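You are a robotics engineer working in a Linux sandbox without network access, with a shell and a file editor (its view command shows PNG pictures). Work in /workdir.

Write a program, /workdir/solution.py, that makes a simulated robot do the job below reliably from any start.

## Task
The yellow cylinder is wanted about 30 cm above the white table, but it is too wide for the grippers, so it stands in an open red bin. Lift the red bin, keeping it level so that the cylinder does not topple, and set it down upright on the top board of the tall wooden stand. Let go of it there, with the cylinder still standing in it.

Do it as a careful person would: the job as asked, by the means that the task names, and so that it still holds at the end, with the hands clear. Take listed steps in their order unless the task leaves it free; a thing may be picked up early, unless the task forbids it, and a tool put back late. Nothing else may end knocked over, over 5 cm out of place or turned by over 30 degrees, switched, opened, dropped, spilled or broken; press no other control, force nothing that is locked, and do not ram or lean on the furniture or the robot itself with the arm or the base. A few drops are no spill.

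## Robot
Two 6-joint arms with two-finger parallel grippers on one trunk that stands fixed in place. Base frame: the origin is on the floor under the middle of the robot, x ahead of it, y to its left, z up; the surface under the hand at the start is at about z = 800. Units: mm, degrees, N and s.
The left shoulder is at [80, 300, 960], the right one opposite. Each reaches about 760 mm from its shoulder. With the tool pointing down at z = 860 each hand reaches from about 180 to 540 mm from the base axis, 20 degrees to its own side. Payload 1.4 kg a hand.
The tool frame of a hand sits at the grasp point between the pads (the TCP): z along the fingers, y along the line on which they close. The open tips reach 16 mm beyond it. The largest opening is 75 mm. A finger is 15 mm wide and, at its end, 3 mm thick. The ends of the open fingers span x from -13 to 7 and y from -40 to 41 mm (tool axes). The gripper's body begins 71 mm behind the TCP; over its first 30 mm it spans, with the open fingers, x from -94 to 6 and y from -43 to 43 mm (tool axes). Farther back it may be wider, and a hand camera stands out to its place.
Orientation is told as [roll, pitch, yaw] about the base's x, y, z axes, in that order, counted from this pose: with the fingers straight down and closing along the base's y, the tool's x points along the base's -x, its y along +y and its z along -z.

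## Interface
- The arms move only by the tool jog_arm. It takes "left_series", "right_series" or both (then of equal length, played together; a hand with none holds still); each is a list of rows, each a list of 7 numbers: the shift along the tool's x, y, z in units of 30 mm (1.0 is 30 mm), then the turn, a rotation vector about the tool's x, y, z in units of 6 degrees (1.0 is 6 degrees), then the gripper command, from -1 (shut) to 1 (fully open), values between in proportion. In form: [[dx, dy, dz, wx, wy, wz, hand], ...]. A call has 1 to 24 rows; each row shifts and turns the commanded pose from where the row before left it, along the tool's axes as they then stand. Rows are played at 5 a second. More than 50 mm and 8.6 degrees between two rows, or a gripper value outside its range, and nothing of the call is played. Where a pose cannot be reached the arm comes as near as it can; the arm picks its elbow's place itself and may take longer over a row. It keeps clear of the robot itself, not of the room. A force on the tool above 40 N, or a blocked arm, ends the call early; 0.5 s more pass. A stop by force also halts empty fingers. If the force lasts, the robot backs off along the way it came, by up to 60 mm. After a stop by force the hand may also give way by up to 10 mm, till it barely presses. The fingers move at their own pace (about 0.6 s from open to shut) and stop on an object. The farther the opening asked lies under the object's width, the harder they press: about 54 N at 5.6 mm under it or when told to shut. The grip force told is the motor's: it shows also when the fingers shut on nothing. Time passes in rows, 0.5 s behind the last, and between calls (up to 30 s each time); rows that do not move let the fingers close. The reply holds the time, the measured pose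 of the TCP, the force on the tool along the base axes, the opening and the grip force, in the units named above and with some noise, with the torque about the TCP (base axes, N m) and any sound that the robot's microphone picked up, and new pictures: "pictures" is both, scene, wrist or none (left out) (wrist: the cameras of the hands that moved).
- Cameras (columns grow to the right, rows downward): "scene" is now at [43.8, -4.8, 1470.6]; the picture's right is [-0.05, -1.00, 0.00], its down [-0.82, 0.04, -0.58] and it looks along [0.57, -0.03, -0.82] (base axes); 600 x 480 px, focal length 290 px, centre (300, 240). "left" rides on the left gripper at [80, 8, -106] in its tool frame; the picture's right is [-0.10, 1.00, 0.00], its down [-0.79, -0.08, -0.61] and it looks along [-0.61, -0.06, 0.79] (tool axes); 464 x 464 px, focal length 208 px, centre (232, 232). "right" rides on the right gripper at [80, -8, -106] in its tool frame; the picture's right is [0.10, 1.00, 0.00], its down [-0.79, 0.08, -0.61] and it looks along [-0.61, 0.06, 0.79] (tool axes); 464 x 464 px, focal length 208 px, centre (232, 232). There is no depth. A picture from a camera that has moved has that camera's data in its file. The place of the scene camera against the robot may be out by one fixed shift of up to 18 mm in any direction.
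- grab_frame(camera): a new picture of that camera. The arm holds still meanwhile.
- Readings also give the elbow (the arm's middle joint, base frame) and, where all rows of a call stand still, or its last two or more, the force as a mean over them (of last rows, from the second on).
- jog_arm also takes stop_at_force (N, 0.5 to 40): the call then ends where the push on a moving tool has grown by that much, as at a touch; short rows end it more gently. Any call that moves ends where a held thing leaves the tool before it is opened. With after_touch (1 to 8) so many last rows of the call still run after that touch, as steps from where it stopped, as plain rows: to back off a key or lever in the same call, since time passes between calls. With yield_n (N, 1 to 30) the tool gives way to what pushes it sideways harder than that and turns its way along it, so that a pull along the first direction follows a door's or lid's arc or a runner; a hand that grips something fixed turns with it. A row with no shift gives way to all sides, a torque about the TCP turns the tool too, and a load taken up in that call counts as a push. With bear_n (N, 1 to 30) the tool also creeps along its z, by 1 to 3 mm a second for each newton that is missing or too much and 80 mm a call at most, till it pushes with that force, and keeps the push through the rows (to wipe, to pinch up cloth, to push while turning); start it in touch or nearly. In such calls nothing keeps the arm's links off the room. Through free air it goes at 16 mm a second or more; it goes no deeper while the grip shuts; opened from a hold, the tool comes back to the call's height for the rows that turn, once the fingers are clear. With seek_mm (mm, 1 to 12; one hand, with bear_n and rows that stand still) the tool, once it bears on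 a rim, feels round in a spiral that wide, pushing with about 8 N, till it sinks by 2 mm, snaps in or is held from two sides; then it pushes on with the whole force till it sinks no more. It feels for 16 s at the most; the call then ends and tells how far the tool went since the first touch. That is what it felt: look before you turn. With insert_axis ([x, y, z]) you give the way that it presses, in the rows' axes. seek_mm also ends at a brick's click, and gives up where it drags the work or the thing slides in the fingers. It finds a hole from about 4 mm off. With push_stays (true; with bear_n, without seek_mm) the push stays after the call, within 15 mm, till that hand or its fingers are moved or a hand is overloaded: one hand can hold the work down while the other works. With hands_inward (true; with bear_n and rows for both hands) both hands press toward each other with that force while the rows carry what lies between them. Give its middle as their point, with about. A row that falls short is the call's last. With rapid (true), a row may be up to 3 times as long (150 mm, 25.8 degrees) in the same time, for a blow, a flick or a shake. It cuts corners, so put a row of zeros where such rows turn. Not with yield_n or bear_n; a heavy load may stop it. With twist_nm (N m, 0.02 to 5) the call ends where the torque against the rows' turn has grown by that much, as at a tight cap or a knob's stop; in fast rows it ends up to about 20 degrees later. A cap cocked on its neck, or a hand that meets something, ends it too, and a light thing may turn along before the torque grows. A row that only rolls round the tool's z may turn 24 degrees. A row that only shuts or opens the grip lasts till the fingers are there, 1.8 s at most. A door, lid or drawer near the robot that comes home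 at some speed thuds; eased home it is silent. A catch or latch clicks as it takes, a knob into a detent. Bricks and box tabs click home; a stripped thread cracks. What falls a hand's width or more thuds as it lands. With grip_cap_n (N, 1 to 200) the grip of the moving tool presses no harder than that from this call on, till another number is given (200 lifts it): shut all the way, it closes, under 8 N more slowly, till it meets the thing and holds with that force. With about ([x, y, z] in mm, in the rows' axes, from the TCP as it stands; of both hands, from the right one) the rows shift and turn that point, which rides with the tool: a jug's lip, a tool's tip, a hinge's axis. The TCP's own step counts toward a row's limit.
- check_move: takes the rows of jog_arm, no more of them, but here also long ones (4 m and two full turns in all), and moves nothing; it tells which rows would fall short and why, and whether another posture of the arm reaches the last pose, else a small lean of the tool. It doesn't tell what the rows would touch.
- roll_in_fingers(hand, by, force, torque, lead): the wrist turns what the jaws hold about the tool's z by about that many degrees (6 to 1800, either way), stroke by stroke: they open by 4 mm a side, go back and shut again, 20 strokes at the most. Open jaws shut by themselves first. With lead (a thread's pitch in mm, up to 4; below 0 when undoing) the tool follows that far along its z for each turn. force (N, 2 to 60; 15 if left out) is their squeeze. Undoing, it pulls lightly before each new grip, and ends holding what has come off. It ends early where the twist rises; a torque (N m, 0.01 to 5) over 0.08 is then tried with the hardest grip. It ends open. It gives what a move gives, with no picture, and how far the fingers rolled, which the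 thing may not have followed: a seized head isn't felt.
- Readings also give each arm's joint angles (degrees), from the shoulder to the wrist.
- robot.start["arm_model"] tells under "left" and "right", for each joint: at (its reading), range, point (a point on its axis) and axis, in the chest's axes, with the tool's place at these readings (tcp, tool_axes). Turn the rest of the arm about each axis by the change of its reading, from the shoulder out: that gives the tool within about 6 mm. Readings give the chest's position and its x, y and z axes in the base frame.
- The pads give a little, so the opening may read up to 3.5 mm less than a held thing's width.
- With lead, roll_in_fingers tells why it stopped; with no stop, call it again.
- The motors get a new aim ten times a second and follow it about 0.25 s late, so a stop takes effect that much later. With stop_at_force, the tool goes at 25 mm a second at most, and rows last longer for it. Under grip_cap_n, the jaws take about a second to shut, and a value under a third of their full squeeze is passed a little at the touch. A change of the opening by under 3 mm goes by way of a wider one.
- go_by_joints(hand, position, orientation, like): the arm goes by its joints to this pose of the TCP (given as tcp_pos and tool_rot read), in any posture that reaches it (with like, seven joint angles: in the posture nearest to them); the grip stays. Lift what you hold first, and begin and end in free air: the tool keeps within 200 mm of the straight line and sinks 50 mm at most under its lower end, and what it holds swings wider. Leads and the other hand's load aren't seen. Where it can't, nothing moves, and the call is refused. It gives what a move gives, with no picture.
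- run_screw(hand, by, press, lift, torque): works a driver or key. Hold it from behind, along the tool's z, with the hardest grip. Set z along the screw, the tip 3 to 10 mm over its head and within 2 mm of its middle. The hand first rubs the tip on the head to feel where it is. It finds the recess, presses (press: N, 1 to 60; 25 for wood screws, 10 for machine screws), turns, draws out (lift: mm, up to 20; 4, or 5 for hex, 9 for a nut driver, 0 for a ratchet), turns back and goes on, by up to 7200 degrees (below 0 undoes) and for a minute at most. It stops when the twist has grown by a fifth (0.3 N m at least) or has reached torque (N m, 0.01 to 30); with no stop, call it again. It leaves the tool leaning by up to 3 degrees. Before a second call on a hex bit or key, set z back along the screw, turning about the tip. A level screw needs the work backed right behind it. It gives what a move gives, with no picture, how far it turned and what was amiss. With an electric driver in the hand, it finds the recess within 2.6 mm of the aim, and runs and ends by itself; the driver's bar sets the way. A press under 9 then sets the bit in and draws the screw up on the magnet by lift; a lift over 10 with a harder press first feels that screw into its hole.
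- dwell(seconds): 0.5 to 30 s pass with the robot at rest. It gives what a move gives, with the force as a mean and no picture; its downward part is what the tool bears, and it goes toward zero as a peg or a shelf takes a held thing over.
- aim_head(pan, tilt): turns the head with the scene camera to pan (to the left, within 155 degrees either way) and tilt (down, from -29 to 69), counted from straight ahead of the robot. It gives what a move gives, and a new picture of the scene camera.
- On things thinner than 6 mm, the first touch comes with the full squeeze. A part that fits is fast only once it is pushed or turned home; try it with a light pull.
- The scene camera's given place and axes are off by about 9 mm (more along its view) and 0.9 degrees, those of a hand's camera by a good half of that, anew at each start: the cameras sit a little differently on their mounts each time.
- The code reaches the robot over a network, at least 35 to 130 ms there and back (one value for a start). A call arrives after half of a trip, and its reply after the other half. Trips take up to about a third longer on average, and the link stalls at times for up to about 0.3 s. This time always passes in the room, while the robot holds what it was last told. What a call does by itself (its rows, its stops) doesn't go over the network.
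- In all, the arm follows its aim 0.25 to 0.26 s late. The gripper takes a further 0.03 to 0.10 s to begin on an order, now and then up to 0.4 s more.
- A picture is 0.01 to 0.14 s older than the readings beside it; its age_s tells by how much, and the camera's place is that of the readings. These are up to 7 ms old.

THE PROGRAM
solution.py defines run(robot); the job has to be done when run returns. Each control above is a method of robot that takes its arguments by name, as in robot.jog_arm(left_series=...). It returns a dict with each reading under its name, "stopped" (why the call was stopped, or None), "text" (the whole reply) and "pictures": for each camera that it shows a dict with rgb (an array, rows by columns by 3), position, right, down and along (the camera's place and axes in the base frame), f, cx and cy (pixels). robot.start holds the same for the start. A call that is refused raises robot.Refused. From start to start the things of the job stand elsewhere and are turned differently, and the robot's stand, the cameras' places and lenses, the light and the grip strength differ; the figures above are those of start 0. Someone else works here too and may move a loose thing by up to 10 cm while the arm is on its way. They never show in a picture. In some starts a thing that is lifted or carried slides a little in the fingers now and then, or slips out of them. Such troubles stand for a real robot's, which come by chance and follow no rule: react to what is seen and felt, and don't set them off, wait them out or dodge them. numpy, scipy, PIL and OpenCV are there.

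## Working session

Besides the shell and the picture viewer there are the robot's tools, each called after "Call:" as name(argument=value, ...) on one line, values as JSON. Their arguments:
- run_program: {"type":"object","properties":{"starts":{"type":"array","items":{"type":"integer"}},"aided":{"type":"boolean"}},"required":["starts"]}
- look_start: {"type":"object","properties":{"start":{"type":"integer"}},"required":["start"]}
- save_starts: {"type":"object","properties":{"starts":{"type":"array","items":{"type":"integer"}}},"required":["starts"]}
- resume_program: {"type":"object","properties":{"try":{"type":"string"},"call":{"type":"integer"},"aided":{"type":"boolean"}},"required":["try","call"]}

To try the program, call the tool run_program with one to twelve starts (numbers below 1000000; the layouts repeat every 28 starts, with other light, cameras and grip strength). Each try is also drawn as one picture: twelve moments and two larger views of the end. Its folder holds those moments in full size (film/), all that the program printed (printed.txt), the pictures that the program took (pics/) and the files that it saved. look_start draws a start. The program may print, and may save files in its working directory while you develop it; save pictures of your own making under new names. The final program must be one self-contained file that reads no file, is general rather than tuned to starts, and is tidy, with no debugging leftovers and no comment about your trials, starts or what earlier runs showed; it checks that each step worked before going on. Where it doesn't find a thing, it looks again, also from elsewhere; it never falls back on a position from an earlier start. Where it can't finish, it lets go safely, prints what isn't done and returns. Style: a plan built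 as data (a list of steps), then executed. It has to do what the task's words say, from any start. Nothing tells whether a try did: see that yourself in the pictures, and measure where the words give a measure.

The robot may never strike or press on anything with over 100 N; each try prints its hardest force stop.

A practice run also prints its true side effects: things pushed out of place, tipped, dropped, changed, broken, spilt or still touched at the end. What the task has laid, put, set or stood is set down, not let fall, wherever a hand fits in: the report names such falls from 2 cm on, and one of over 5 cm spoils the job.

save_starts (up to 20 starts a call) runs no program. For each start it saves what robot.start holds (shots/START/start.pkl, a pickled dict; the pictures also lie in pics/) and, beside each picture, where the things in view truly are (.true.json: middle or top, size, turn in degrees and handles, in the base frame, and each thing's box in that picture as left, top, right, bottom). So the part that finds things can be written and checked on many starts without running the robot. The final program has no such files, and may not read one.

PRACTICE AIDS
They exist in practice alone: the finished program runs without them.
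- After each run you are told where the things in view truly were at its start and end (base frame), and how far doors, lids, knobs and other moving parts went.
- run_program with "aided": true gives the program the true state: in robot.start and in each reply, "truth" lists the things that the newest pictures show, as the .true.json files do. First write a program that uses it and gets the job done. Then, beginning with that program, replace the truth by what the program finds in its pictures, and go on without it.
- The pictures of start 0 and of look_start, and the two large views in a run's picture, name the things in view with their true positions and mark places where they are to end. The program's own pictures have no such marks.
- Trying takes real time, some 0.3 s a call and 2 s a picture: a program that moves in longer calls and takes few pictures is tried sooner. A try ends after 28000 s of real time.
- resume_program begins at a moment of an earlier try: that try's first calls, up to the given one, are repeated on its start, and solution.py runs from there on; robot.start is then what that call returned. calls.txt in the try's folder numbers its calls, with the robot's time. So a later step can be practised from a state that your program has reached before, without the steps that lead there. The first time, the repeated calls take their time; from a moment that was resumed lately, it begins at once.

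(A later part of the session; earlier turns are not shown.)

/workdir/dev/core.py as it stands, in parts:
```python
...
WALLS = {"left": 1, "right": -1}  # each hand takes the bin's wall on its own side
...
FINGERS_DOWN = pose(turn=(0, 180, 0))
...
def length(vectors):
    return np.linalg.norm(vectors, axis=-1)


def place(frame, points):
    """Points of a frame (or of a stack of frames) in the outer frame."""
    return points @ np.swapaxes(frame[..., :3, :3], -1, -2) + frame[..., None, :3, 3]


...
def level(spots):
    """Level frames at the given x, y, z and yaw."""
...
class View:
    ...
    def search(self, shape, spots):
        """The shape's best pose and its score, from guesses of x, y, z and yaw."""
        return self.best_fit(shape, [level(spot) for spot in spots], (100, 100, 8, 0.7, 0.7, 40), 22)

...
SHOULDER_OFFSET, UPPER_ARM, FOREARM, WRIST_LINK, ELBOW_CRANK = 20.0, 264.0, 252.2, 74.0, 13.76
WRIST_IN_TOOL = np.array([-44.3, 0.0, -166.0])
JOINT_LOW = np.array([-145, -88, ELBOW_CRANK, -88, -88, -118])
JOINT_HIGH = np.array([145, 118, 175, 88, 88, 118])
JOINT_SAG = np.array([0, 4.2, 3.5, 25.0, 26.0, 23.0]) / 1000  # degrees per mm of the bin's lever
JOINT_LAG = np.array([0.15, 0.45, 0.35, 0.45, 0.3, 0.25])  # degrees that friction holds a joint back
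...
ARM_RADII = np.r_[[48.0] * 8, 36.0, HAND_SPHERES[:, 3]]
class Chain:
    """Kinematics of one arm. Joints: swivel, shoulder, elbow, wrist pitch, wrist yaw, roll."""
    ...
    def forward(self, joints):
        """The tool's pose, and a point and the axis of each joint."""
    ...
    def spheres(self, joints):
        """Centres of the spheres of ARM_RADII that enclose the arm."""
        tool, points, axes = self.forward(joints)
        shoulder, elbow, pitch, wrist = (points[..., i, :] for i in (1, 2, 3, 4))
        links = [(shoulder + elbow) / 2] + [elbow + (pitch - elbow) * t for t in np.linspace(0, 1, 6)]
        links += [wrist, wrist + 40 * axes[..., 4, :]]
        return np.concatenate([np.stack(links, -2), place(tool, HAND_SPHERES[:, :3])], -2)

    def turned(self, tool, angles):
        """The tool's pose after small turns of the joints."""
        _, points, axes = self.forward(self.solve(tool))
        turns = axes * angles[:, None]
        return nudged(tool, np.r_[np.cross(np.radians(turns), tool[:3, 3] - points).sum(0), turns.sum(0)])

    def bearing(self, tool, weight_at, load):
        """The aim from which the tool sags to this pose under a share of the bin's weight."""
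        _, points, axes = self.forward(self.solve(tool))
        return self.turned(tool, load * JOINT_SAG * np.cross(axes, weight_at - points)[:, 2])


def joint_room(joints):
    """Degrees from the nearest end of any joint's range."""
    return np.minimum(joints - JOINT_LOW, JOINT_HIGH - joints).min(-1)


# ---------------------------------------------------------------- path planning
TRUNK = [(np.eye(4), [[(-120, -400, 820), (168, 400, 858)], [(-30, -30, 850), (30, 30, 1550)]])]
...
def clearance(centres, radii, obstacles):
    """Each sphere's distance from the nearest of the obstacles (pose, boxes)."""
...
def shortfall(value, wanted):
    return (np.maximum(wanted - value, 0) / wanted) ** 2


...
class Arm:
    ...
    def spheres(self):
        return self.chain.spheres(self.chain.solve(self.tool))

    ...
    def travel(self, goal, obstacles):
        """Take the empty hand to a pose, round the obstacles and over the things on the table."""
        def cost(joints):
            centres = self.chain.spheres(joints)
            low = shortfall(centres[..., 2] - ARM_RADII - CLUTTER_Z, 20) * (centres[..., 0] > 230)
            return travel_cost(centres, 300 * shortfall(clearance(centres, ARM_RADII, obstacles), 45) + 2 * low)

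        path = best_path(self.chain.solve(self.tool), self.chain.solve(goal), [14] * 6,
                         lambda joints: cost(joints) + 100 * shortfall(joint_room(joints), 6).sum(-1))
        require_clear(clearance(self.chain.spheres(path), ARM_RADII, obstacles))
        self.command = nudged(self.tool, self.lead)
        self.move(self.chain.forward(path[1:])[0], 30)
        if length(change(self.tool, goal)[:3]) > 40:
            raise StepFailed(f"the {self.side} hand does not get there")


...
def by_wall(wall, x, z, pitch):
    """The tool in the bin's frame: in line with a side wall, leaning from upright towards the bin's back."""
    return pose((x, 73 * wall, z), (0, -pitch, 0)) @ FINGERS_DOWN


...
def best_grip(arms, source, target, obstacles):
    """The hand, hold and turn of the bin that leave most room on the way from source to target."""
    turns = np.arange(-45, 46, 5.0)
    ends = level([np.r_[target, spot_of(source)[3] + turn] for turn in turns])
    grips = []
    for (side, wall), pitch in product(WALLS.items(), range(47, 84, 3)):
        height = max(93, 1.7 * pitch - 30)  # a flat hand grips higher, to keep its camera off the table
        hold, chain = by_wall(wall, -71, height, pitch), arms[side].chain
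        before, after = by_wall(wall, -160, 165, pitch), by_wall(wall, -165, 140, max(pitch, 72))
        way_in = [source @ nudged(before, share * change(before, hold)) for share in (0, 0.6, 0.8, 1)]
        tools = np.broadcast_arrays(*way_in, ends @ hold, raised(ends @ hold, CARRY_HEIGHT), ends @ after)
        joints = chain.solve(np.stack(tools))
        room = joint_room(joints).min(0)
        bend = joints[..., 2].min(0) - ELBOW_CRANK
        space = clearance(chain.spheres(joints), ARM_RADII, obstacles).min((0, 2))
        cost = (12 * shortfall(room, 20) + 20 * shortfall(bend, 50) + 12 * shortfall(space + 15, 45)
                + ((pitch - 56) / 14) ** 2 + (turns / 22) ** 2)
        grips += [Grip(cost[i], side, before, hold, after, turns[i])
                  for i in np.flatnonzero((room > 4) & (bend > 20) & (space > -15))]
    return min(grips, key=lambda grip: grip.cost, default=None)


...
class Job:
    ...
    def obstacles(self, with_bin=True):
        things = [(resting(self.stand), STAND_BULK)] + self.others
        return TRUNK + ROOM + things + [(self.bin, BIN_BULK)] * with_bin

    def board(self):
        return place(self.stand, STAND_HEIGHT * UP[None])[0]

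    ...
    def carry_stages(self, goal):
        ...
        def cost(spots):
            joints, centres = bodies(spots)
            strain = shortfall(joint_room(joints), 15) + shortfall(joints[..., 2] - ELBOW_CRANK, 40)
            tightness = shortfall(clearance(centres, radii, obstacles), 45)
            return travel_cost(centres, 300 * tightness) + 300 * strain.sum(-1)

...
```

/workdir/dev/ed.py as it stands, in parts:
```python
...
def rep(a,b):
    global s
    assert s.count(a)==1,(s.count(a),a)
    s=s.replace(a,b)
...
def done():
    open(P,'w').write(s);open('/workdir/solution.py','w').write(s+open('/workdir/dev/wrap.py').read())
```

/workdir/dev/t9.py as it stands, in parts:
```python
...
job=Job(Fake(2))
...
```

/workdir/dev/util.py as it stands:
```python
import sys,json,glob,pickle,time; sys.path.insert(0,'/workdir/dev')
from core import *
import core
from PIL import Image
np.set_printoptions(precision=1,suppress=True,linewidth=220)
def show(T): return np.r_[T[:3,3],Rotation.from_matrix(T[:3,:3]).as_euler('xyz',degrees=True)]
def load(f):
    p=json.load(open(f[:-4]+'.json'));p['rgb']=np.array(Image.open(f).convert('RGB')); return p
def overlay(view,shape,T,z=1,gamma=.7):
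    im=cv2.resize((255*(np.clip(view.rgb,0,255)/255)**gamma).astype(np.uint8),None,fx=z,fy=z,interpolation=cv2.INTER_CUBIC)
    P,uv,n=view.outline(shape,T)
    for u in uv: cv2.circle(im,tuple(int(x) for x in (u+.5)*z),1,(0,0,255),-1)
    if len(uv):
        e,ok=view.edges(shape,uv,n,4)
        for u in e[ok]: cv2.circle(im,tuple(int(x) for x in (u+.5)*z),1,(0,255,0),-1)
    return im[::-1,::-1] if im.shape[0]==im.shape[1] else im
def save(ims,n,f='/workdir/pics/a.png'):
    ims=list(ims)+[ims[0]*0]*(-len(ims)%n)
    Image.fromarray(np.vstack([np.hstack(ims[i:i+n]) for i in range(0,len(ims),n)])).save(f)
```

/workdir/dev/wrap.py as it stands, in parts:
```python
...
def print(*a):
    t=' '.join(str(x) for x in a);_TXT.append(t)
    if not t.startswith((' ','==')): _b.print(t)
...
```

```bash
cd /workdir; cat dev/exp4.py; cat dev/t9.py; cat dev/ed.py; cat dev/wrap.py
```

```text
def run(robot):
    import pickle
    rig=Rig(robot);arm=rig.arms['right'];rng=np.random.default_rng(0);out=[]
    while len(out)<220:
        B=level([rng.uniform(300,430),rng.uniform(-170,200),800,rng.uniform(-15,20)])
        k=rng.integers(3);pitch=rng.uniform(47,72)
        T=B@by_wall(-1,*[(-160,165),(-120,165),(-71,93)][k],pitch)
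        q=arm.chain.solve(T)
        if joint_room(q)<3: continue
        s=inverse(arm.tool)@T
        r=robot.check_move(right_series=[np.r_[s[:3,3]/30,rotvec(s)/6,1].tolist()])
        out.append((T,q,r['text']))
    pickle.dump(out,open('cm.pkl','wb'))
    from collections import Counter
    for t,n in Counter(re.sub(r'[-\d.]+','#',o[2]) for o in out).most_common(): print(n,t[:300])
from util import *
class Fake:
    def __init__(s,i): s.start=pickle.load(open(f'/workdir/shots/{i}/start.pkl','rb'))
job=Job(Fake(2))
L=[(450,91),(477,130),(339,130),(500,368),(549,80),(450,-98),(500,57),(489,180),(450,228),(500,235),(570,80),(550,216),(450,-49),(450,332),(407,130),(550,5),(450,212),(550,119),(525,130),(500,96),(450,236),(550,4),(500,-38),(500,345),(550,30),(550,2),(379,180)]
def g(x,y,db=(0,0),ds=(0,0)):
    job.bin=level([x+db[0],y+db[1],800,0]);job.stand=level([x+70+ds[0],y-300+ds[1],800,0]);job.others=[(level([x+50,y+270,800,0]),[[(-35,-35,0),(35,35,145)]])]
    r=best_grip(job.rig.arms,job.bin,job.board(),job.obstacles(False))
    return '   ----    ' if r is None else '%s%s%d%+03d:%-4.0f'%(r.side[0],'+' if r.hold[1,3]>0 else '-',-show(r.hold@FINGERS_DOWN)[4].round(),r.turn,r.cost)
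D=[(100*np.cos(a),100*np.sin(a)) for a in np.radians(range(0,360,45))]
for i,(x,y) in enumerate(L):
    print('%2d'%i,g(x,y),'|',*[g(x,y,db=d) for d in D],'|',*[g(x,y,ds=d) for d in D],sep='')
P='/workdir/dev/core.py'
s=open(P).read()
def rep(a,b):
    global s
    assert s.count(a)==1,(s.count(a),a)
    s=s.replace(a,b)
def span(a,b,new):
    global s
    assert s.count(a)==1,(s.count(a),a)
    i=s.index(a);j=s.index(b,i) if b else len(s)
    s=s[:i]+new+s[j:]
def done():
    open(P,'w').write(s);open('/workdir/solution.py','w').write(s+open('/workdir/dev/wrap.py').read())


# ===== development logging =====
import pickle as _pk, time as _tm
np.set_printoptions(precision=1,suppress=True,linewidth=220)
def _show(T): return None if T is None else np.r_[T[:3,3],Rotation.from_matrix(T[:3,:3]).as_euler('yxz',degrees=True)[[1,0,2]]]
_LOG=[];_TXT=[]
import builtins as _b
def print(*a):
    t=' '.join(str(x) for x in a);_TXT.append(t)
    if not t.startswith((' ','==')): _b.print(t)
class _Spy:
    def __init__(s,r): s._r=r; s.start=r.start; s.Refused=r.Refused; s.truth=None; s.n=0
    def __getattr__(s,n):
        def f(**k):
            r=getattr(s._r,n)(**k); s.n+=1
            for x in r.get('truth',[]) if n=='grab_frame' else []:
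                if x['name']=='parts bin': s.truth=[(y['name'][:5],y['centre'],y['yaw']+90,y['tilt'],y['foot_top_z']) for y in r['truth'] if y['name'] in('parts bin','yellow cylinder')]
            if n=='jog_arm':
                extra={a:b for a,b in r.items() if not a.startswith(('left_','right_','chest','head','pictures','text','time_s','truth','right joints','left joints')) and b}
                if extra: print('   EXTRA call',s.n,r['time_s'],extra)
                if r['stopped']: print('   TEXT',r['text'].replace('\n',' | '))
            return r
        return f
def _wrap(cls,name,after):
    old=getattr(cls,name)
    def new(s,*a,**k):
        out=old(s,*a,**k); after(s,out,*a,**k); return out
    setattr(cls,name,new)
def _mv(s,o,*a,**k):
    r=s.rig.reading
    print('   mv #%d t'%s.rig.robot.n,r['time_s'],s.side,'aim',_show(s.aim@FINGERS_DOWN),'err',change(s.aim,s.tool),'F',r[s.side+'_contact_force'],'gap',s.opening,r[s.side+'_grip_force'],'q',s.chain.solve(s.aim).round())
_wrap(Arm,'move',_mv);_wrap(Arm,'set_fingers',_mv)
_wrap(View,'best_fit',lambda s,o,shape,*a:print('     fit','scene' if s.screens else 'wrist',shape.colour,_show(o[0]),'%.2f'%o[1]))
_wrap(Job,'see_hold',lambda s,o,*a:print('   hold',o,_show(s.hold@FINGERS_DOWN)))
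def _wl(s,o,*a,**k):
    print('   LOAD bin',_show(s.bin),'misread',s.misreading,'TRUE',s.rig.robot.truth)
    _LOG.append(dict(step=_STEP[0],side=s.arm.side,base=s.arm.chain.base,aim=s.arm.aim,tool=s.arm.tool,hold=s.hold,bin=s.bin,stand=s.stand,load=s.load,truth=s.rig.robot.truth,t=s.rig.reading['time_s'],grip=s.rig.reading[s.arm.side+'_grip_force']))
_wrap(Job,'watch_load',_wl)
_STEP=[None]
import functools as _ft
@_ft.lru_cache(None)
def _named(st):
    def f(job,*a):
        _STEP[0]=st.name
        print('==',st.name,'t',job.rig.reading['time_s'],'cpu %.1f'%_tm.process_time()); out=st.action(job,*a)
        if st.action is Job.choose_grip: print('GRIP',job.grip.side,_show(job.grip.hold@FINGERS_DOWN)[[1,4]],job.grip.turn,'%.1f'%job.grip.cost)
        return out
    return st._replace(action=f)
_execute=execute
def execute(job,plan): return _execute(job,[_named(s) for s in plan])
_run=run
def run(robot):
    try: _run(_Spy(robot))
    finally:
        if _LOG: print('tilts',[int(round(tilt_of(l['bin']))) for l in _LOG],'pitch',[int(round(-_show(l['hold']@FINGERS_DOWN)[4])) for l in _LOG],'gz',[int(round(l['hold'][2,3])) for l in _LOG],'grip',_LOG[0]['grip'])
        _pk.dump(_LOG,open('log.pkl','wb')); open('log.txt','w').write('\n'.join(_TXT)+'\n')
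```

```bash
cd /workdir; cp dev/core.py solution.py; cp dev/core.py dev/core_v5.py; cd dev; cat util.py; cat > t30.py <<'E'
from util import *
out=pickle.load(open('/workdir/runs/033_start40/cm.pkl','rb'))
ch=Chain(np.array([60,-300,960.]))
from collections import Counter
import re
print(Counter(re.sub(r'[-\d.]+','#',o[2])[:200] for o in out))
Q=np.array([o[1] for o in out]);bad=np.array(["robot's body" in o[2] for o in out])
C=ch.spheres(Q)
print(C.shape)
for k in range(C.shape[1]):
    for name,f in (('x',C[:,k,0]),('r',length(C[:,k,:2]-[60,-300])),('z',C[:,k,2]),('rc',length(C[:,k,:2]))):
        th=np.sort(f);best=min((( (f<t)!=bad).sum(),t) for t in th)
        print(k,name,best,end=' | ')
    print()
cl=clearance(C,ARM_RADII,TRUNK).min(1)
print(np.sort(cl[bad]).round(),np.sort(cl[~bad]).round()[:40])
E
python t30.py
```

```text
import sys,json,glob,pickle,time; sys.path.insert(0,'/workdir/dev')
from core import *
import core
from PIL import Image
np.set_printoptions(precision=1,suppress=True,linewidth=220)
def show(T): return np.r_[T[:3,3],Rotation.from_matrix(T[:3,:3]).as_euler('xyz',degrees=True)]
def load(f):
    p=json.load(open(f[:-4]+'.json'));p['rgb']=np.array(Image.open(f).convert('RGB')); return p
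def overlay(view,shape,T,z=1,gamma=.7):
    im=cv2.resize((255*(np.clip(view.rgb,0,255)/255)**gamma).astype(np.uint8),None,fx=z,fy=z,interpolation=cv2.INTER_CUBIC)
    P,uv,n=view.outline(shape,T)
    for u in uv: cv2.circle(im,tuple(int(x) for x in (u+.5)*z),1,(0,0,255),-1)
    if len(uv):
        e,ok=view.edges(shape,uv,n,4)
        for u in e[ok]: cv2.circle(im,tuple(int(x) for x in (u+.5)*z),1,(0,255,0),-1)
    return im[::-1,::-1] if im.shape[0]==im.shape[1] else im
def save(ims,n,f='/workdir/pics/a.png'):
    ims=list(ims)+[ims[0]*0]*(-len(ims)%n)
    Image.fromarray(np.vstack([np.hstack(ims[i:i+n]) for i in range(0,len(ims),n)])).save(f)
Counter({'every row is in reach': 179, "right hand would fall short: row # (row #: the arm would meet the robot's body; short by # mm and # degrees; no clear posture reaches the last pose from here; it does with the tool turned by [#, #, #]": 34, "right hand would fall short: row # (row #: the arm would meet the robot's body; short by # mm and # degrees; another posture of the arm reaches the last pose)": 6, "right hand would fall short: row # (row #: the arm would meet the robot's body; short by # mm and # degrees; no clear posture reaches the last pose from here)": 1})
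(220, 20, 3)
0 x (np.int64(38), np.float64(-17.380579324759523)) | 0 r (np.int64(41), np.float64(0.08699707433849073)) | 0 z (np.int64(31), np.float64(1046.3840200970471)) | 0 rc (np.int64(41), np.float64(201.88382731530973)) | 
1 x (np.int64(38), np.float64(-114.54254132384233)) | 1 r (np.int64(41), np.float64(1.1766192356642722)) | 1 z (np.int64(31), np.float64(1132.7680401940943)) | 1 rc (np.int64(41), np.float64(130.77682644273574)) | 
2 x (np.int64(38), np.float64(-67.11519951389528)) | 2 r (np.int64(41), np.float64(0.035603048342456825)) | 2 z (np.int64(33), np.float64(1131.784826667817)) | 2 rc (np.int64(41), np.float64(102.3588443594821)) | 
3 x (np.int64(36), np.float64(5.8126609092540775)) | 3 r (np.int64(41), np.float64(0.548735254126954)) | 3 z (np.int64(35), np.float64(1102.807921076838)) | 3 rc (np.int64(41), np.float64(86.140159362885)) | 
4 x (np.int64(33), np.float64(27.739484105998827)) | 4 r (np.int64(41), np.float64(0.4312058983510159)) | 4 z (np.int64(37), np.float64(1098.6898848458497)) | 4 rc (np.int64(40), np.float64(63.10908274156807)) | 
5 x (np.int64(37), np.float64(37.373493807670634)) | 5 r (np.int64(37), np.float64(14.21350043566551)) | 5 z (np.int64(40), np.float64(1089.8906876698509)) | 5 rc (np.int64(40), np.float64(45.819486838724245)) | 
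6 x (np.int64(40), np.float64(31.91567423251807)) | 6 r (np.int64(32), np.float64(63.28593785018037)) | 6 z (np.int64(40), np.float64(1058.0994876579393)) | 6 rc (np.int64(40), np.float64(53.756474981638064)) | 
7 x (np.int64(40), np.float64(32.16049411568572)) | 7 r (np.int64(28), np.float64(125.88987329666648)) | 7 z (np.int64(28), np.float64(1007.9410889228209)) | 7 rc (np.int64(40), np.float64(55.301049393155324)) | 
8 x (np.int64(40), np.float64(27.53643518702296)) | 8 r (np.int64(31), np.float64(154.85352927967136)) | 8 z (np.int64(27), np.float64(1017.6171681785451)) | 8 rc (np.int64(41), np.float64(31.047925693918586)) | 
9 x (np.int64(40), np.float64(73.44763397904562)) | 9 r (np.int64(25), np.float64(152.53110304591712)) | 9 z (np.int64(28), np.float64(987.6348802879105)) | 9 rc (np.int64(40), np.float64(86.95881134732801)) | 
10 x (np.int64(40), np.float64(30.6939771906427)) | 10 r (np.int64(31), np.float64(99.54721067828937)) | 10 z (np.int64(28), np.float64(872.6871548059618)) | 10 rc (np.int64(40), np.float64(49.67313700832879)) | 
11 x (np.int64(40), np.float64(52.54959374894406)) | 11 r (np.int64(28), np.float64(128.54931803347174)) | 11 z (np.int64(28), np.float64(906.4761830806598)) | 11 rc (np.int64(40), np.float64(70.69675667475663)) | 
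12 x (np.int64(40), np.float64(117.14135473112023)) | 12 r (np.int64(25), np.float64(207.3547942923716)) | 12 z (np.int64(28), np.float64(994.3450283261673)) | 12 rc (np.int64(40), np.float64(119.51142439336657)) | 
13 x (np.int64(40), np.float64(97.94736130537116)) | 13 r (np.int64(25), np.float64(182.48870041913065)) | 13 z (np.int64(28), np.float64(946.2704926426429)) | 13 rc (np.int64(40), np.float64(99.28643007141395)) | 
14 x (np.int64(40), np.float64(140.5073831489657)) | 14 r (np.int64(26), np.float64(216.09314754569897)) | 14 z (np.int64(28), np.float64(932.4632490168016)) | 14 rc (np.int64(40), np.float64(140.70444383464073)) | 
15 x (np.int64(40), np.float64(163.85126638693072)) | 15 r (np.int64(29), np.float64(223.06235282324735)) | 15 z (np.int64(41), np.float64(893.7359128375032)) | 15 rc (np.int64(40), np.float64(164.26344861524495)) | 
16 x (np.int64(40), np.float64(123.07112231907249)) | 16 r (np.int64(30), np.float64(166.49681103276046)) | 16 z (np.int64(28), np.float64(994.3450283261673)) | 16 rc (np.int64(40), np.float64(142.32096426510455)) | 
17 x (np.int64(40), np.float64(101.61623937612558)) | 17 r (np.int64(29), np.float64(145.2116460674192)) | 17 z (np.int64(28), np.float64(946.2704926426429)) | 17 rc (np.int64(40), np.float64(124.6144487688715)) | 
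18 x (np.int64(40), np.float64(144.96244937773892)) | 18 r (np.int64(32), np.float64(171.34324033689924)) | 18 z (np.int64(28), np.float64(932.4632490168016)) | 18 rc (np.int64(40), np.float64(163.35211380489096)) | 
19 x (np.int64(40), np.float64(171.22888840831672)) | 19 r (np.int64(33), np.float64(192.9927545040032)) | 19 z (np.int64(41), np.float64(893.7359128375032)) | 19 rc (np.int64(40), np.float64(183.28616687382808)) | 
[-69. -29. -27. -26. -25. -23. -22. -21. -21. -20. -20. -18. -16. -15. -14. -13. -12. -12. -12.  -8.  -7.  -6.  -5.  -5.  -3.  48.  50.  54.  55.  59.  61.  62.  62.  63.  69.  74.  74.  85.  87.  91.  93.] [-38. -36. -33. -33. -24. -15. -11. -11.  -8.  -7.  -7.  -7.  -6.  -4.  -3.  -3.  -3.  -2.  -1.  -0.   0.   0.   1.   1.   1.   2.   2.   3.   4.   4.   4.   5.   6.   7.   7.   9.   9.   9.  10.  11.]
```

```bash
cd /workdir/dev; cat > t30.py <<'E'
from util import *
out=pickle.load(open('/workdir/runs/033_start40/cm.pkl','rb'))
ch=Chain(np.array([60,-300,960.]))
import re
Q=np.array([o[1] for o in out]);bad=np.array(["robot's body" in o[2] for o in out])
C=ch.spheres(Q)
cl=clearance(C,ARM_RADII,TRUNK).min(1)
print('bad, far from trunk')
for i in np.flatnonzero(bad&(cl>20)):
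    print(Q[i].round(),'cam',C[i,10].round(),'wrist',C[i,7].round(),re.search(r'short by [^;]*',out[i][2])[0])
print('good near')
d=length(C[:,10,:2]-[60,-300])
for i in np.argsort(d)[:45]:
    if not bad[i]: print(Q[i].round(),'cam',C[i,10].round(),d[i].round(),'wrist',C[i,7].round())
E
python t30.py
```

```text
bad, far from trunk
[ 92. -59. 154.  72. -70.  77.] cam [  66. -239.  928.] wrist [  57. -240. 1063.] short by 104.0 mm and 45.0 degrees
[ 68. -55. 155.  32. -50.  35.] cam [  97. -199.  941.] wrist [ 102. -198. 1077.] short by 87.0 mm and 32.0 degrees
[ 74. -48. 151.  39. -52.  45.] cam [  80. -185.  949.] wrist [  93. -183. 1084.] short by 98.0 mm and 31.0 degrees
[ 46. -51. 150.  31. -24.  19.] cam [ 116. -220.  967.] wrist [ 145. -213. 1099.] short by 45.0 mm and 16.0 degrees
[ 39. -61. 160.  20. -30.  15.] cam [ 139. -235.  939.] wrist [ 141. -235. 1074.] short by 32.0 mm and 17.0 degrees
[ 74. -85. 152.  71. -54.  42.] cam [  56. -292.  942.] wrist [  63. -291. 1078.] short by 97.0 mm and 41.0 degrees
[ 58. -70. 157.  38. -41.  25.] cam [  93. -238.  943.] wrist [ 100. -237. 1078.] short by 82.0 mm and 35.0 degrees
[ 41. -52. 148.  37. -25.  22.] cam [ 112. -228.  973.] wrist [ 147. -223. 1104.] short by 45.0 mm and 17.0 degrees
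[ 60. -51. 152.  32. -41.  31.] cam [ 103. -197.  954.] wrist [ 121. -194. 1089.] short by 63.0 mm and 22.0 degrees
[ 67. -82. 160.  47. -51.  28.] cam [  84. -257.  930.] wrist [  78. -258. 1065.] short by 89.0 mm and 43.0 degrees
[-14. -83. 161.  39.  30. -14.] cam [ 111. -311.  934.] wrist [ 109. -312. 1070.] short by 64.0 mm and 38.0 degrees
[  8. -53. 150.  32.   7.  -5.] cam [ 143. -293.  971.] wrist [ 175. -283. 1102.] short by 23.0 mm and 12.0 degrees
[ 67. -55. 149.  56. -54.  55.] cam [  77. -216.  954.] wrist [  95. -217. 1088.] short by 82.0 mm and 32.0 degrees
[ 82. -34. 146.  65. -67.  87.] cam [  78. -175.  935.] wrist [  77. -175. 1070.] short by 94.0 mm and 37.0 degrees
[ 97. -36. 145.  66. -64.  85.] cam [  40. -179.  942.] wrist [  46. -178. 1077.] short by 135.0 mm and 40.0 degrees
[ 17. -76. 149.  56.   0.  -0.] cam [  61. -300.  974.] wrist [  96. -289. 1104.] short by 86.0 mm and 30.0 degrees
good near
[ 42. -43. 161.  19. -22.  22.] cam [ 116. -218.  910.] 100.0 wrist [ 160. -209. 1038.]
[ 34. -44. 146.  32. -14.  13.] cam [ 136. -232.  979.] 102.0 wrist [ 177. -221. 1108.]
[  8. -48. 170.   0.   5.  -3.] cam [ 165. -286.  885.] 106.0 wrist [ 185. -281. 1019.]
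[ 47. -46. 146.  41. -35.  35.] cam [ 112. -206.  973.] 108.0 wrist [ 148. -207. 1104.]
[ 41. -54. 156.  21. -25.  15.] cam [ 137. -223.  950.] 109.0 wrist [ 150. -221. 1085.]
[ 46. -41. 142.  43. -32.  36.] cam [ 113. -198.  983.] 115.0 wrist [ 158. -199. 1110.]
[ 30. -48. 152.  21. -17.  12.] cam [ 157. -236.  959.] 116.0 wrist [ 179. -233. 1092.]
[ 39. -41. 144.  31. -22.  21.] cam [ 138. -211.  978.] 119.0 wrist [ 179. -204. 1107.]
[ 69. -43. 146.  40. -44.  43.] cam [  82. -176.  963.] 126.0 wrist [ 109. -171. 1096.]
[ 62. -56. 162.  10. -39.  17.] cam [ 124. -192.  928.] 126.0 wrist [ 116. -194. 1063.]
[ 57. -52. 159.  15. -45.  24.] cam [ 133. -193.  933.] 129.0 wrist [ 130. -194. 1069.]
[ 75. -42. 148.  36. -47.  42.] cam [  76. -169.  957.] 132.0 wrist [  96. -164. 1091.]
[ 46. -35. 160.  11. -34.  31.] cam [ 136. -190.  897.] 134.0 wrist [ 168. -190. 1029.]
[ 58. -42. 148.  34. -48.  42.] cam [ 118. -178.  955.] 135.0 wrist [ 137. -179. 1089.]
[ 78. -41. 146.  36. -45.  42.] cam [  68. -165.  961.] 135.0 wrist [  91. -157. 1094.]
[ 47. -49. 160.   5. -27.  12.] cam [ 155. -199.  935.] 138.0 wrist [ 154. -200. 1071.]
[ 38. -33. 165.  -4. -33.  23.] cam [ 164. -204.  882.] 142.0 wrist [ 182. -204. 1017.]
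[ 45. -35. 143.  28. -27.  25.] cam [ 143. -184.  975.] 143.0 wrist [ 181. -177. 1105.]
[ 54. -37. 146.  32. -47.  42.] cam [ 135. -171.  956.] 149.0 wrist [ 154. -173. 1090.]
[ 74. -35. 143.  42. -53.  55.] cam [  83. -150.  956.] 152.0 wrist [ 103. -148. 1090.]
[ 69. -34. 145.  42. -57.  59.] cam [ 103. -154.  948.] 152.0 wrist [ 116. -155. 1083.]
[ 21. -24. 155.   3. -17.  16.] cam [ 197. -231.  906.] 153.0 wrist [ 238. -233. 1035.]
[ 69. -24. 155.  34. -59.  73.] cam [ 101. -152.  879.] 154.0 wrist [ 115. -155. 1014.]
[ 58. -41. 154.  10. -40.  23.] cam [ 139. -166.  941.] 155.0 wrist [ 143. -165. 1076.]
[ 29. -25. 157.  -1. -22.  19.] cam [ 189. -211.  899.] 157.0 wrist [ 222. -211. 1030.]
[ 61. -42. 158.   1. -38.  18.] cam [ 139. -162.  932.] 159.0 wrist [ 135. -164. 1067.]
[ 37. -25. 161. -11. -15.  10.] cam [ 183. -197.  889.] 160.0 wrist [ 206. -189. 1022.]
[ 38. -23. 154.   5. -25.  24.] cam [ 172. -183.  905.] 162.0 wrist [ 212. -181. 1035.]
```

```bash
cd /workdir/dev; python t9.py > /tmp/cov_old.txt; python - <<'E'
from ed import *
rep('''        return self.turned(tool, load * JOINT_SAG * np.cross(axes, weight_at - points)[:, 2])


def joint_room(joints):
    """Degrees from the nearest end of any joint's range."""
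    return np.minimum(joints - JOINT_LOW, JOINT_HIGH - joints).min(-1)
''','''        return self.turned(tool, load * JOINT_SAG * np.cross(axes, weight_at - points)[:, 2])

    def room(self, joints):
        """About how many degrees are left until a joint's range ends or the hand's camera meets the shoulder."""
        camera = place(self.forward(joints)[0], CAMERA_IN_TOOL)[..., 0, :]
        return np.minimum(np.minimum(joints - JOINT_LOW, JOINT_HIGH - joints).min(-1),
                          (length(camera - self.base) - SHOULDER_REACH) / 3)
''')
rep('''WRIST_IN_TOOL = np.array([-44.3, 0.0, -166.0])
''','''WRIST_IN_TOOL = np.array([-44.3, 0.0, -166.0])
CAMERA_IN_TOOL = np.array([[80.0, 0.0, -112.0]])
SHOULDER_REACH = 110.0  # the hand's camera comes no nearer to the shoulder
''')
rep('100 * shortfall(joint_room(joints), 6)','100 * shortfall(self.chain.room(joints), 6)')
rep('room = joint_room(joints).min(0)','room = chain.room(joints).min(0)')
rep('strain = shortfall(joint_room(joints), 15)','strain = shortfall(chain.room(joints), 15)')
rep('''    for (side, wall), pitch in product(WALLS.items(), range(47, 84, 3)):''','''    for (side, wall), pitch, cramped in product(WALLS.items(), range(47, 84, 3), (False, True)):''')
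rep('''        before, after = by_wall(wall, -160, 165, pitch), by_wall(wall, -165, 140, max(pitch, 72))
''','''        before = by_wall(wall, -115, 175, pitch) if cramped else by_wall(wall, -160, 165, pitch)
        after = by_wall(wall, -165, 140, max(pitch, 72))
''')
rep('''+ ((pitch - 56) / 14) ** 2 + (turns / 22) ** 2)''','''+ ((pitch - 56) / 14) ** 2 + (turns / 22) ** 2 + 4 * cramped)''')
done()
E
sed -i "s/'+' if r.hold\[1,3\]>0 else '-'/'*' if r.before[0,3]>-150 else '-'/" t9.py; python t9.py > /tmp/cov_new.txt; cut -c1-110 /tmp/cov_old.txt; echo; cut -c1-110 /tmp/cov_new.txt
```

```text
 0r-62+00:0   |r-62+00:0   r-62+00:0   r-62+00:0   r-56-05:5   r-56-05:9   r-56-05:5   r-62+00:0   r-62+00:0  
 1r-65+00:0   |r-65+00:0   r-65+00:0   r-65+00:0   r-62+00:3   r-59+00:7   r-62+00:3   r-65+00:0   r-65+00:0  
 2r-53+10:11  |r-59+05:0   r-59+05:1   r-53+00:14     ----       ----       ----    r-53+10:10  r-59+05:1   |r
 3l+71-05:1   |l+71-05:1   l+71-05:1   l+71-05:1   l+71-05:1   l+68-05:4   l+65-05:8   l+68-05:3   l+71-05:1  
 4r-71-05:1   |r-71-05:1   r-71-05:1   r-71-05:1   r-71-05:1   r-71-05:1   r-71-05:1   r-71-05:1   r-71-05:1  
 5r-62-15:1   |r-65-05:1   r-65-05:1   r-65-05:1   r-56-20:6   r-56-20:7   r-56-20:9   r-59-20:2   r-65-05:1  
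 6r-65-05:1   |r-65-05:1   r-65-05:1   r-65-05:1   r-65-05:1   r-62-05:4   r-65-05:1   r-65-05:1   r-65-05:1  
 7r-68+00:1   |r-68+00:1   r-71+00:2   r-74+00:2   r-65+00:3   r-65+00:8   r-65+00:3   r-68+00:1   r-68+00:1  
 8r-65+05:1   |r-65+05:1   l+71-15:4   l+71-15:7      ----    r-59+10:16  r-59+10:8   r-65+05:1   r-65+05:1   
 9r-71+05:1   |r-74+00:2   l+77-15:5   l+77-15:7   r-80+00:12  r-68+05:8   r-68+05:3   r-71+05:1   r-71+05:1  
10r-74-05:2   |r-74-05:2   r-74-05:2   r-74-05:2   r-74-05:2   r-74-05:2   r-74-05:2   r-74-05:2   r-74-05:2  
11r-74+05:2   |r-77+00:3      ----       ----    r-74+00:3   r-74+05:3   r-74+05:2   r-74+05:2   r-74+05:2   |
12r-62-10:0   |r-62-10:0   r-62-10:0   r-62-10:0   r-56-15:5   r-56-15:5   r-56-15:6   r-59-15:1   r-62-10:0  
13l+65-10:2   |l+68-05:1   l+68-05:1   l+68-05:1   l+65-10:2   l+62-10:15  r-71+00:15  r-71+10:2   l+68-05:1  
14r-59+00:1   |r-59+00:0   r-59+00:0   r-59+00:1   r-53+05:14     ----    r-56+05:12  r-59+00:1   r-59+00:0   
15r-71-05:1   |r-71-05:1   r-71-05:1   r-71-05:1   r-71-05:1   r-71-05:1   r-71-05:1   r-71-05:1   r-71-05:1  
16r-65+05:1   |r-65+05:1   r-74+00:3   r-80+00:9      ----    r-59+05:14  r-59+05:8   r-65+05:1   r-65+05:1   
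17r-71+00:1   |r-71+00:1   r-71+00:1   r-71+00:1   r-71+00:1   r-71+00:2   r-71+00:1   r-71+00:1   r-71+00:1  
18r-68+00:1   |r-68+00:1   r-68+00:1   r-68+00:1   r-68+00:1   r-68+00:3   r-68+00:1   r-68+00:1   r-68+00:1  
19r-65-05:1   |r-65-05:1   r-65-05:1   r-65-05:1   r-65-05:1   r-62-05:5   r-65-05:1   r-65-05:1   r-65-05:1  
20r-68+00:1   |r-65+05:1   l+71-15:3   l+71-15:6      ----    r-59+10:17  r-62+10:9   r-68+00:1   r-68+00:1   
21r-71-05:1   |r-71-05:1   r-71-05:1   r-71-05:1   r-71-05:1   r-71-05:1   r-71-05:1   r-71-05:1   r-71-05:1  
22r-68-05:1   |r-68-05:1   r-68-05:1   r-68-05:1   r-65-10:1   r-62-15:5   r-62-15:2   r-65-10:1   r-68-05:1  
23l+71-05:2   |l+71-05:2   l+71-05:2   l+71-05:2   l+71-05:2   l+65-10:11  r-74+15:7   r-77+10:4   l+71-05:2  
24r-71-05:1   |r-71-05:1   r-71-05:1   r-71-05:1   r-71-05:1   r-71-05:1   r-71-05:1   r-71-05:1   r-71-05:1  
25r-71-05:1   |r-71-05:1   r-71-05:1   r-71-05:1   r-71-05:1   r-71-05:1   r-71-05:1   r-71-05:1   r-71-05:1  
26r-56+10:3   |r-59+00:0   r-65+00:1      ----       ----       ----       ----    r-56+10:3   r-59+00:0   |r-

 0r-62+00:0   |r-62+00:0   r-62+00:0   r-62+00:0   r-56-05:5   r*56-05:9   r-56-05:5   r-62+00:0   r-62+00:0  
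 1r-65+00:0   |r-65+00:0   r-65+00:0   r-65+00:0   r-62+00:3   r-59+00:7   r-62+00:3   r-65+00:0   r-65+00:0  
 2r*56+10:7   |r-59+05:0   r-59+05:1   r*56+05:7      ----       ----       ----    r*56+10:7   r-59+05:1   |r
 3l-71-05:1   |l-71-05:1   l-71-05:1   l-71-05:1   l-71-05:1   l-68-05:4   r*77+15:10  l-68-05:3   l-71-05:1  
 4r-71-05:1   |r-71-05:1   r-71-05:1   r-71-05:1   r-71-05:1   r-71-05:1   r-71-05:1   r-71-05:1   r-71-05:1  
 5r-65-05:1   |r-65-05:1   r-65-05:1   r-65-05:1   r-56-20:6   r-56-20:12     ----    r*62-15:7   r-65-05:1   
 6r-65-05:1   |r-65-05:1   r-65-05:1   r-65-05:1   r-65-05:1   r-62-05:4   r-65-05:1   r-65-05:1   r-65-05:1  
 7r-68+00:1   |r-68+00:1   r-71+00:2   r-74+00:2   r-65+00:3   r-65+00:8   r-65+00:3   r-68+00:1   r-68+00:1  
 8r-65+05:1   |r-65+05:1   l-71-15:4   l-71-15:7   r*83+00:24  r*59+10:13  r-59+10:8   r-65+05:1   r-65+05:1  
 9r-71+05:1   |r-74+00:2   l-77-15:5   l-77-15:7   r*80+00:10  r-68+05:8   r-68+05:3   r-71+05:1   r-71+05:1  
10r-74-05:2   |r-74-05:2   r-74-05:2   r-74-05:2   r-74-05:2   r-74-05:2   r-74-05:2   r-74-05:2   r-74-05:2  
11r-74+05:2   |r-77+00:3      ----       ----    r-74+00:3   r-74+05:3   r-74+05:2   r-74+05:2   r-74+05:2   |
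12r-62-10:0   |r-62-10:0   r-62-10:0   r-62-10:0   r-56-15:5   r-56-15:5   r*56-15:15  r*62-10:5   r-62-10:0  
13l-68-05:3   |l-68-05:1   l-68-05:1   l-68-05:1   l-65-10:2      ----    r-71+00:15  r-71+10:2   l-68-05:1   
14r-59+00:1   |r-59+00:0   r-59+00:0   r-59+00:1   r*56+05:7   r*56+05:11  r*56+05:7   r-59+00:1   r-59+00:0  
15r-71-05:1   |r-71-05:1   r-71-05:1   r-71-05:1   r-71-05:1   r-71-05:1   r-71-05:1   r-71-05:1   r-71-05:1  
16r-65+05:1   |r-65+05:1   r-74+00:3   r-80+00:9   r*74+00:21  r*59+05:12  r-59+05:8   r-65+05:1   r-65+05:1  
17r-71+00:1   |r-71+00:1   r-71+00:1   r-71+00:1   r-71+00:1   r-71+00:2   r-71+00:1   r-71+00:1   r-71+00:1  
18r-68+00:1   |r-68+00:1   r-68+00:1   r-68+00:1   r-68+00:1   r-68+00:3   r-68+00:1   r-68+00:1   r-68+00:1  
19r-65-05:1   |r-65-05:1   r-65-05:1   r-65-05:1   r-65-05:1   r-62-05:5   r-65-05:1   r-65-05:1   r-65-05:1  
20r-68+00:1   |r-65+05:1   l-71-15:3   l-71-15:6   r*83+00:26  r*62+10:13  r-62+10:9   r-68+00:1   r-68+00:1  
21r-71-05:1   |r-71-05:1   r-71-05:1   r-71-05:1   r-71-05:1   r-71-05:1   r-71-05:1   r-71-05:1   r-71-05:1  
22r-68-05:1   |r-68-05:1   r-68-05:1   r-68-05:1   r-65-10:1   r-62-15:5   r-65-10:4   r-65-10:1   r-68-05:1  
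23l-71-05:2   |l-71-05:2   l-71-05:2   l-71-05:2   l-71-05:2   l-68-10:12  r-74+15:7   r-77+10:4   l-71-05:2  
24r-71-05:1   |r-71-05:1   r-71-05:1   r-71-05:1   r-71-05:1   r-71-05:1   r-71-05:1   r-71-05:1   r-71-05:1  
25r-71-05:1   |r-71-05:1   r-71-05:1   r-71-05:1   r-71-05:1   r-71-05:1   r-71-05:1   r-71-05:1   r-71-05:1  
26r-56+10:3   |r-59+00:0   r-65+00:1   r*74+00:20     ----    r*50+10:26  r*56+10:10  r-56+10:3   r-59+00:0   
```

```bash
cd /workdir/dev; python - <<'E'
from ed import *
rep('- SHOULDER_REACH) / 3)','- SHOULDER_REACH) / 2)')
done()
E
cat > t31.py <<'E'
exec(open('t9.py').read().split('def g(')[0])
def g(x,y,db=(0,0,0)):
    job.bin=level([x+db[0],y+db[1],800,db[2]]);job.stand=level([x+70,y-300,800,0]);job.others=[(level([x+50,y+270,800,0]),[[(-35,-35,0),(35,35,145)]])]
    r=best_grip(job.rig.arms,job.bin,job.board(),job.obstacles(False))
    return '   ----     ' if r is None else '%s%s%d%+03d:%-4.0f'%(r.side[0],'*' if r.before[0,3]>-150 else '-',-show(r.hold@FINGERS_DOWN)[4].round(),r.turn,r.cost)
D=[(-20,0,0),(-20,0,10),(-20,0,-10),(-35,0,0),(-50,0,0),(-50,0,12),(-50,0,-12),(-70,0,0)]
for i,(x,y) in enumerate(L):
    if x<480 or y>300: print('%2d'%i,(x,y),g(x,y),'|',*[g(x,y,db=d) for d in D],sep='')
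E
python t31.py; cat t25.py; python t25.py | tail -40
```

```text
 0(450, 91)r-62+00:0   |r-62+00:0   r-62-05:0   r-59+05:1   r-59-05:1   r-59-05:3   r-62-05:1   r-56+05:5   r-56-05:5   
 1(477, 130)r-65+00:0   |r-65+00:0   r-65-05:1   r-65+05:1   r-65+00:0   r-65+00:1   r-65-05:1   r-62+05:4   r-62+00:3   
 2(339, 130)r*56+10:7   |r*56+10:7   r*56+00:7   r*50+15:15  r*53+10:11  r*53+10:17  r*56+00:9      ----        ----     
 3(500, 368)l-71-05:1   |l-71-05:1   l-68-15:4   l-71+00:1   l-68-05:2   l-68-05:2   r-80+00:5   l-71+00:1   l-68-05:3   
 5(450, -98)r-62-15:1   |r-62-15:1   r-68-10:6   r-62-05:1   r-62-15:2   r-59-20:5   r*62-20:8   r-59-10:4   r-56-20:9   
 8(450, 228)r-65+05:1   |r-65+05:1   r-65+00:1   l*71-10:14  r-62+05:3   r-62+05:4   r-65+00:2      ----     r-59+10:8   
12(450, -49)r-62-10:0   |r-62-10:1   r-62-15:1   r-59-05:1   r-59-15:1   r-59-15:3   r-62-15:3   r-56-05:4   r-56-15:5   
13(450, 332)l-65-10:2   |l-65-10:5   r-71+05:2   l-68+00:1   l-68-05:9   l*62-10:13  r-68+05:4   l-65+00:1   l*62-10:18  
14(407, 130)r-59+00:1   |r-56+05:3   r-56-05:1   r-53+10:6   r-56+05:3   r-56+05:5   r-56-05:3   r*53+10:12  r*56+05:7   
16(450, 212)r-65+05:1   |r-65+05:1   r-65+00:0   r*77+00:13  r-62+05:2   r-62+05:4   r-62+00:2      ----     r-59+05:8   
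20(450, 236)r-68+00:1   |r-65+05:1   r-65+00:1   l*68-10:13  r-65+05:3   r-62+10:5   r-65+00:2      ----     r-62+10:9   
23(500, 345)l-71-05:2   |l-71-05:2   r-77+00:4   l-71+00:1   l-68-10:3   l-68-10:4   r-77+05:3   l-71+00:1   l-68-10:6   
26(379, 180)r-56+10:3   |r-56+10:6   r-56+00:3      ----     r*56+10:7   r*56+10:7   r*56+00:7      ----     r*56+10:11  
import glob,re
for d in sorted(glob.glob('../runs/0*_start*')):
    try: txt=open(d+'/log.txt').read().split('\n')
    except Exception: continue
    step='';k=0;hold='';t0=0;z0=0;holds=[]
    for i,l in enumerate(txt):
        if l.startswith('=='):
            step=l[3:18];k=0
            if l.startswith('== lift'): t0=float(re.search(r' t ([\d.]+)',l)[1])
            if l.startswith('== grip'): holds=[]
        if l.startswith('   mv'): k+=1
        m=re.match(r'   hold True \[(.*)\]',l)
        if m:
            v=[float(x) for x in m[1].split()];holds.append('%d/%d'%(v[2],-v[4]))
        if 'EXTRA' in l and 'held thing' in l:
            t=re.search(r'(?:call \d+ )?([\d.]+) \{',l)
            row=re.search(r'row (\d+)',l)
            z=re.findall(r'_tcp_pos: \[[^,]*,[^,]*, ([\d.]+)',txt[i+1])
            print(d[8:].ljust(12),step,'move',k+1,'row',row and row[1],'dt %.1f'%(float(t[1])-t0) if t else '',z,holds)
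        if 'not in the fingers' in l or ('Could not' in l and 'stopped (' in l): print(d[8:].ljust(12),step,'move',k,'(after)',holds)
008_start11  carry the bin o move 1 row 8 dt 11.9 ['1017.1', '1089.3'] ['101/76', '101/76', '101/76']
008_start12  lift the bin an move 1 (after) ['100/65']
008_start14  lift the bin an move 2 (after) ['97/55', '97/55']
008_start14  lift the bin an move 1 (after) ['101/56']
008_start17  lift the bin an move 2 (after) ['101/71', '103/74']
017_start11  lift the bin an move 1 row 15 dt 4.3 ['1016.2', '1000.8'] ['99/74']
017_start11  carry the bin o move 1 row 11 dt 14.9 ['1016.2', '1121.3'] ['95/73', '94/73', '95/73']
021_start11  lift the bin an move 1 row 18 dt 5.0 ['1016.6', '1017.1'] ['102/77']
021_start25  carry the bin o move 1 row 13 dt 15.1 ['1015.6', '1102.6'] ['92/70', '92/70', '93/70']
021_start25  carry the bin b move 1 (after) ['95/71', '130/75']
025_start25  carry the bin o move 1 row 7 dt 9.9 ['1015.6', '1041.1'] ['93/71', '93/70']
025_start25  carry the bin o move 1 row 9 dt 10.4 ['1015.6', '1058.9'] ['91/70', '91/70']
025_start25  lift the bin an move 1 row 15 dt 4.8 ['1015.6', '992.1'] ['97/71']
027_start25  carry the bin o move 1 row 13 dt 21.3 ['1016.2', '1110.3'] ['91/70', '107/76', '107/76', '107/76']
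027_start34  carry the bin b move 2 row 4 dt 29.6 ['1016.1', '995.8'] ['93/67', '133/69', '150/67', '163/68', '162/68']
027_start34  lift the bin an move 2 row 12 dt 8.9 ['1016.0', '970.1'] ['93/67', '93/67']
027_start36  lift the bin an move 2 row 12 dt 9.1 ['1015.0', '964.5'] ['92/68', '93/70']
028_start25  lift the bin an move 1 (after) ['91/70']
029_start38  carry the bin o move 0 (after) ['95/71', '95/71', '94/71']
030_start47  carry the bin o move 1 row 9 dt 11.0 ['1015.9', '1054.8'] ['93/67', '92/67']
030_start50  carry the bin o move 1 row 9 dt 10.1 ['1016.2', '1067.2'] ['91/70', '91/71']
030_start50  carry the bin o move 3 row 10 dt 16.3 ['1016.2', '1263.1'] ['92/71', '93/71', '95/75', '95/75']
030_start51  carry the bin o move 1 row 9 dt 12.6 ['1041.4', '1015.8'] ['90/71', '90/70', '90/71']
032_start40  carry the bin o move 1 (after) ['92/65', '92/65']
032_start45  lift the bin an move 1 (after) ['98/75']
```

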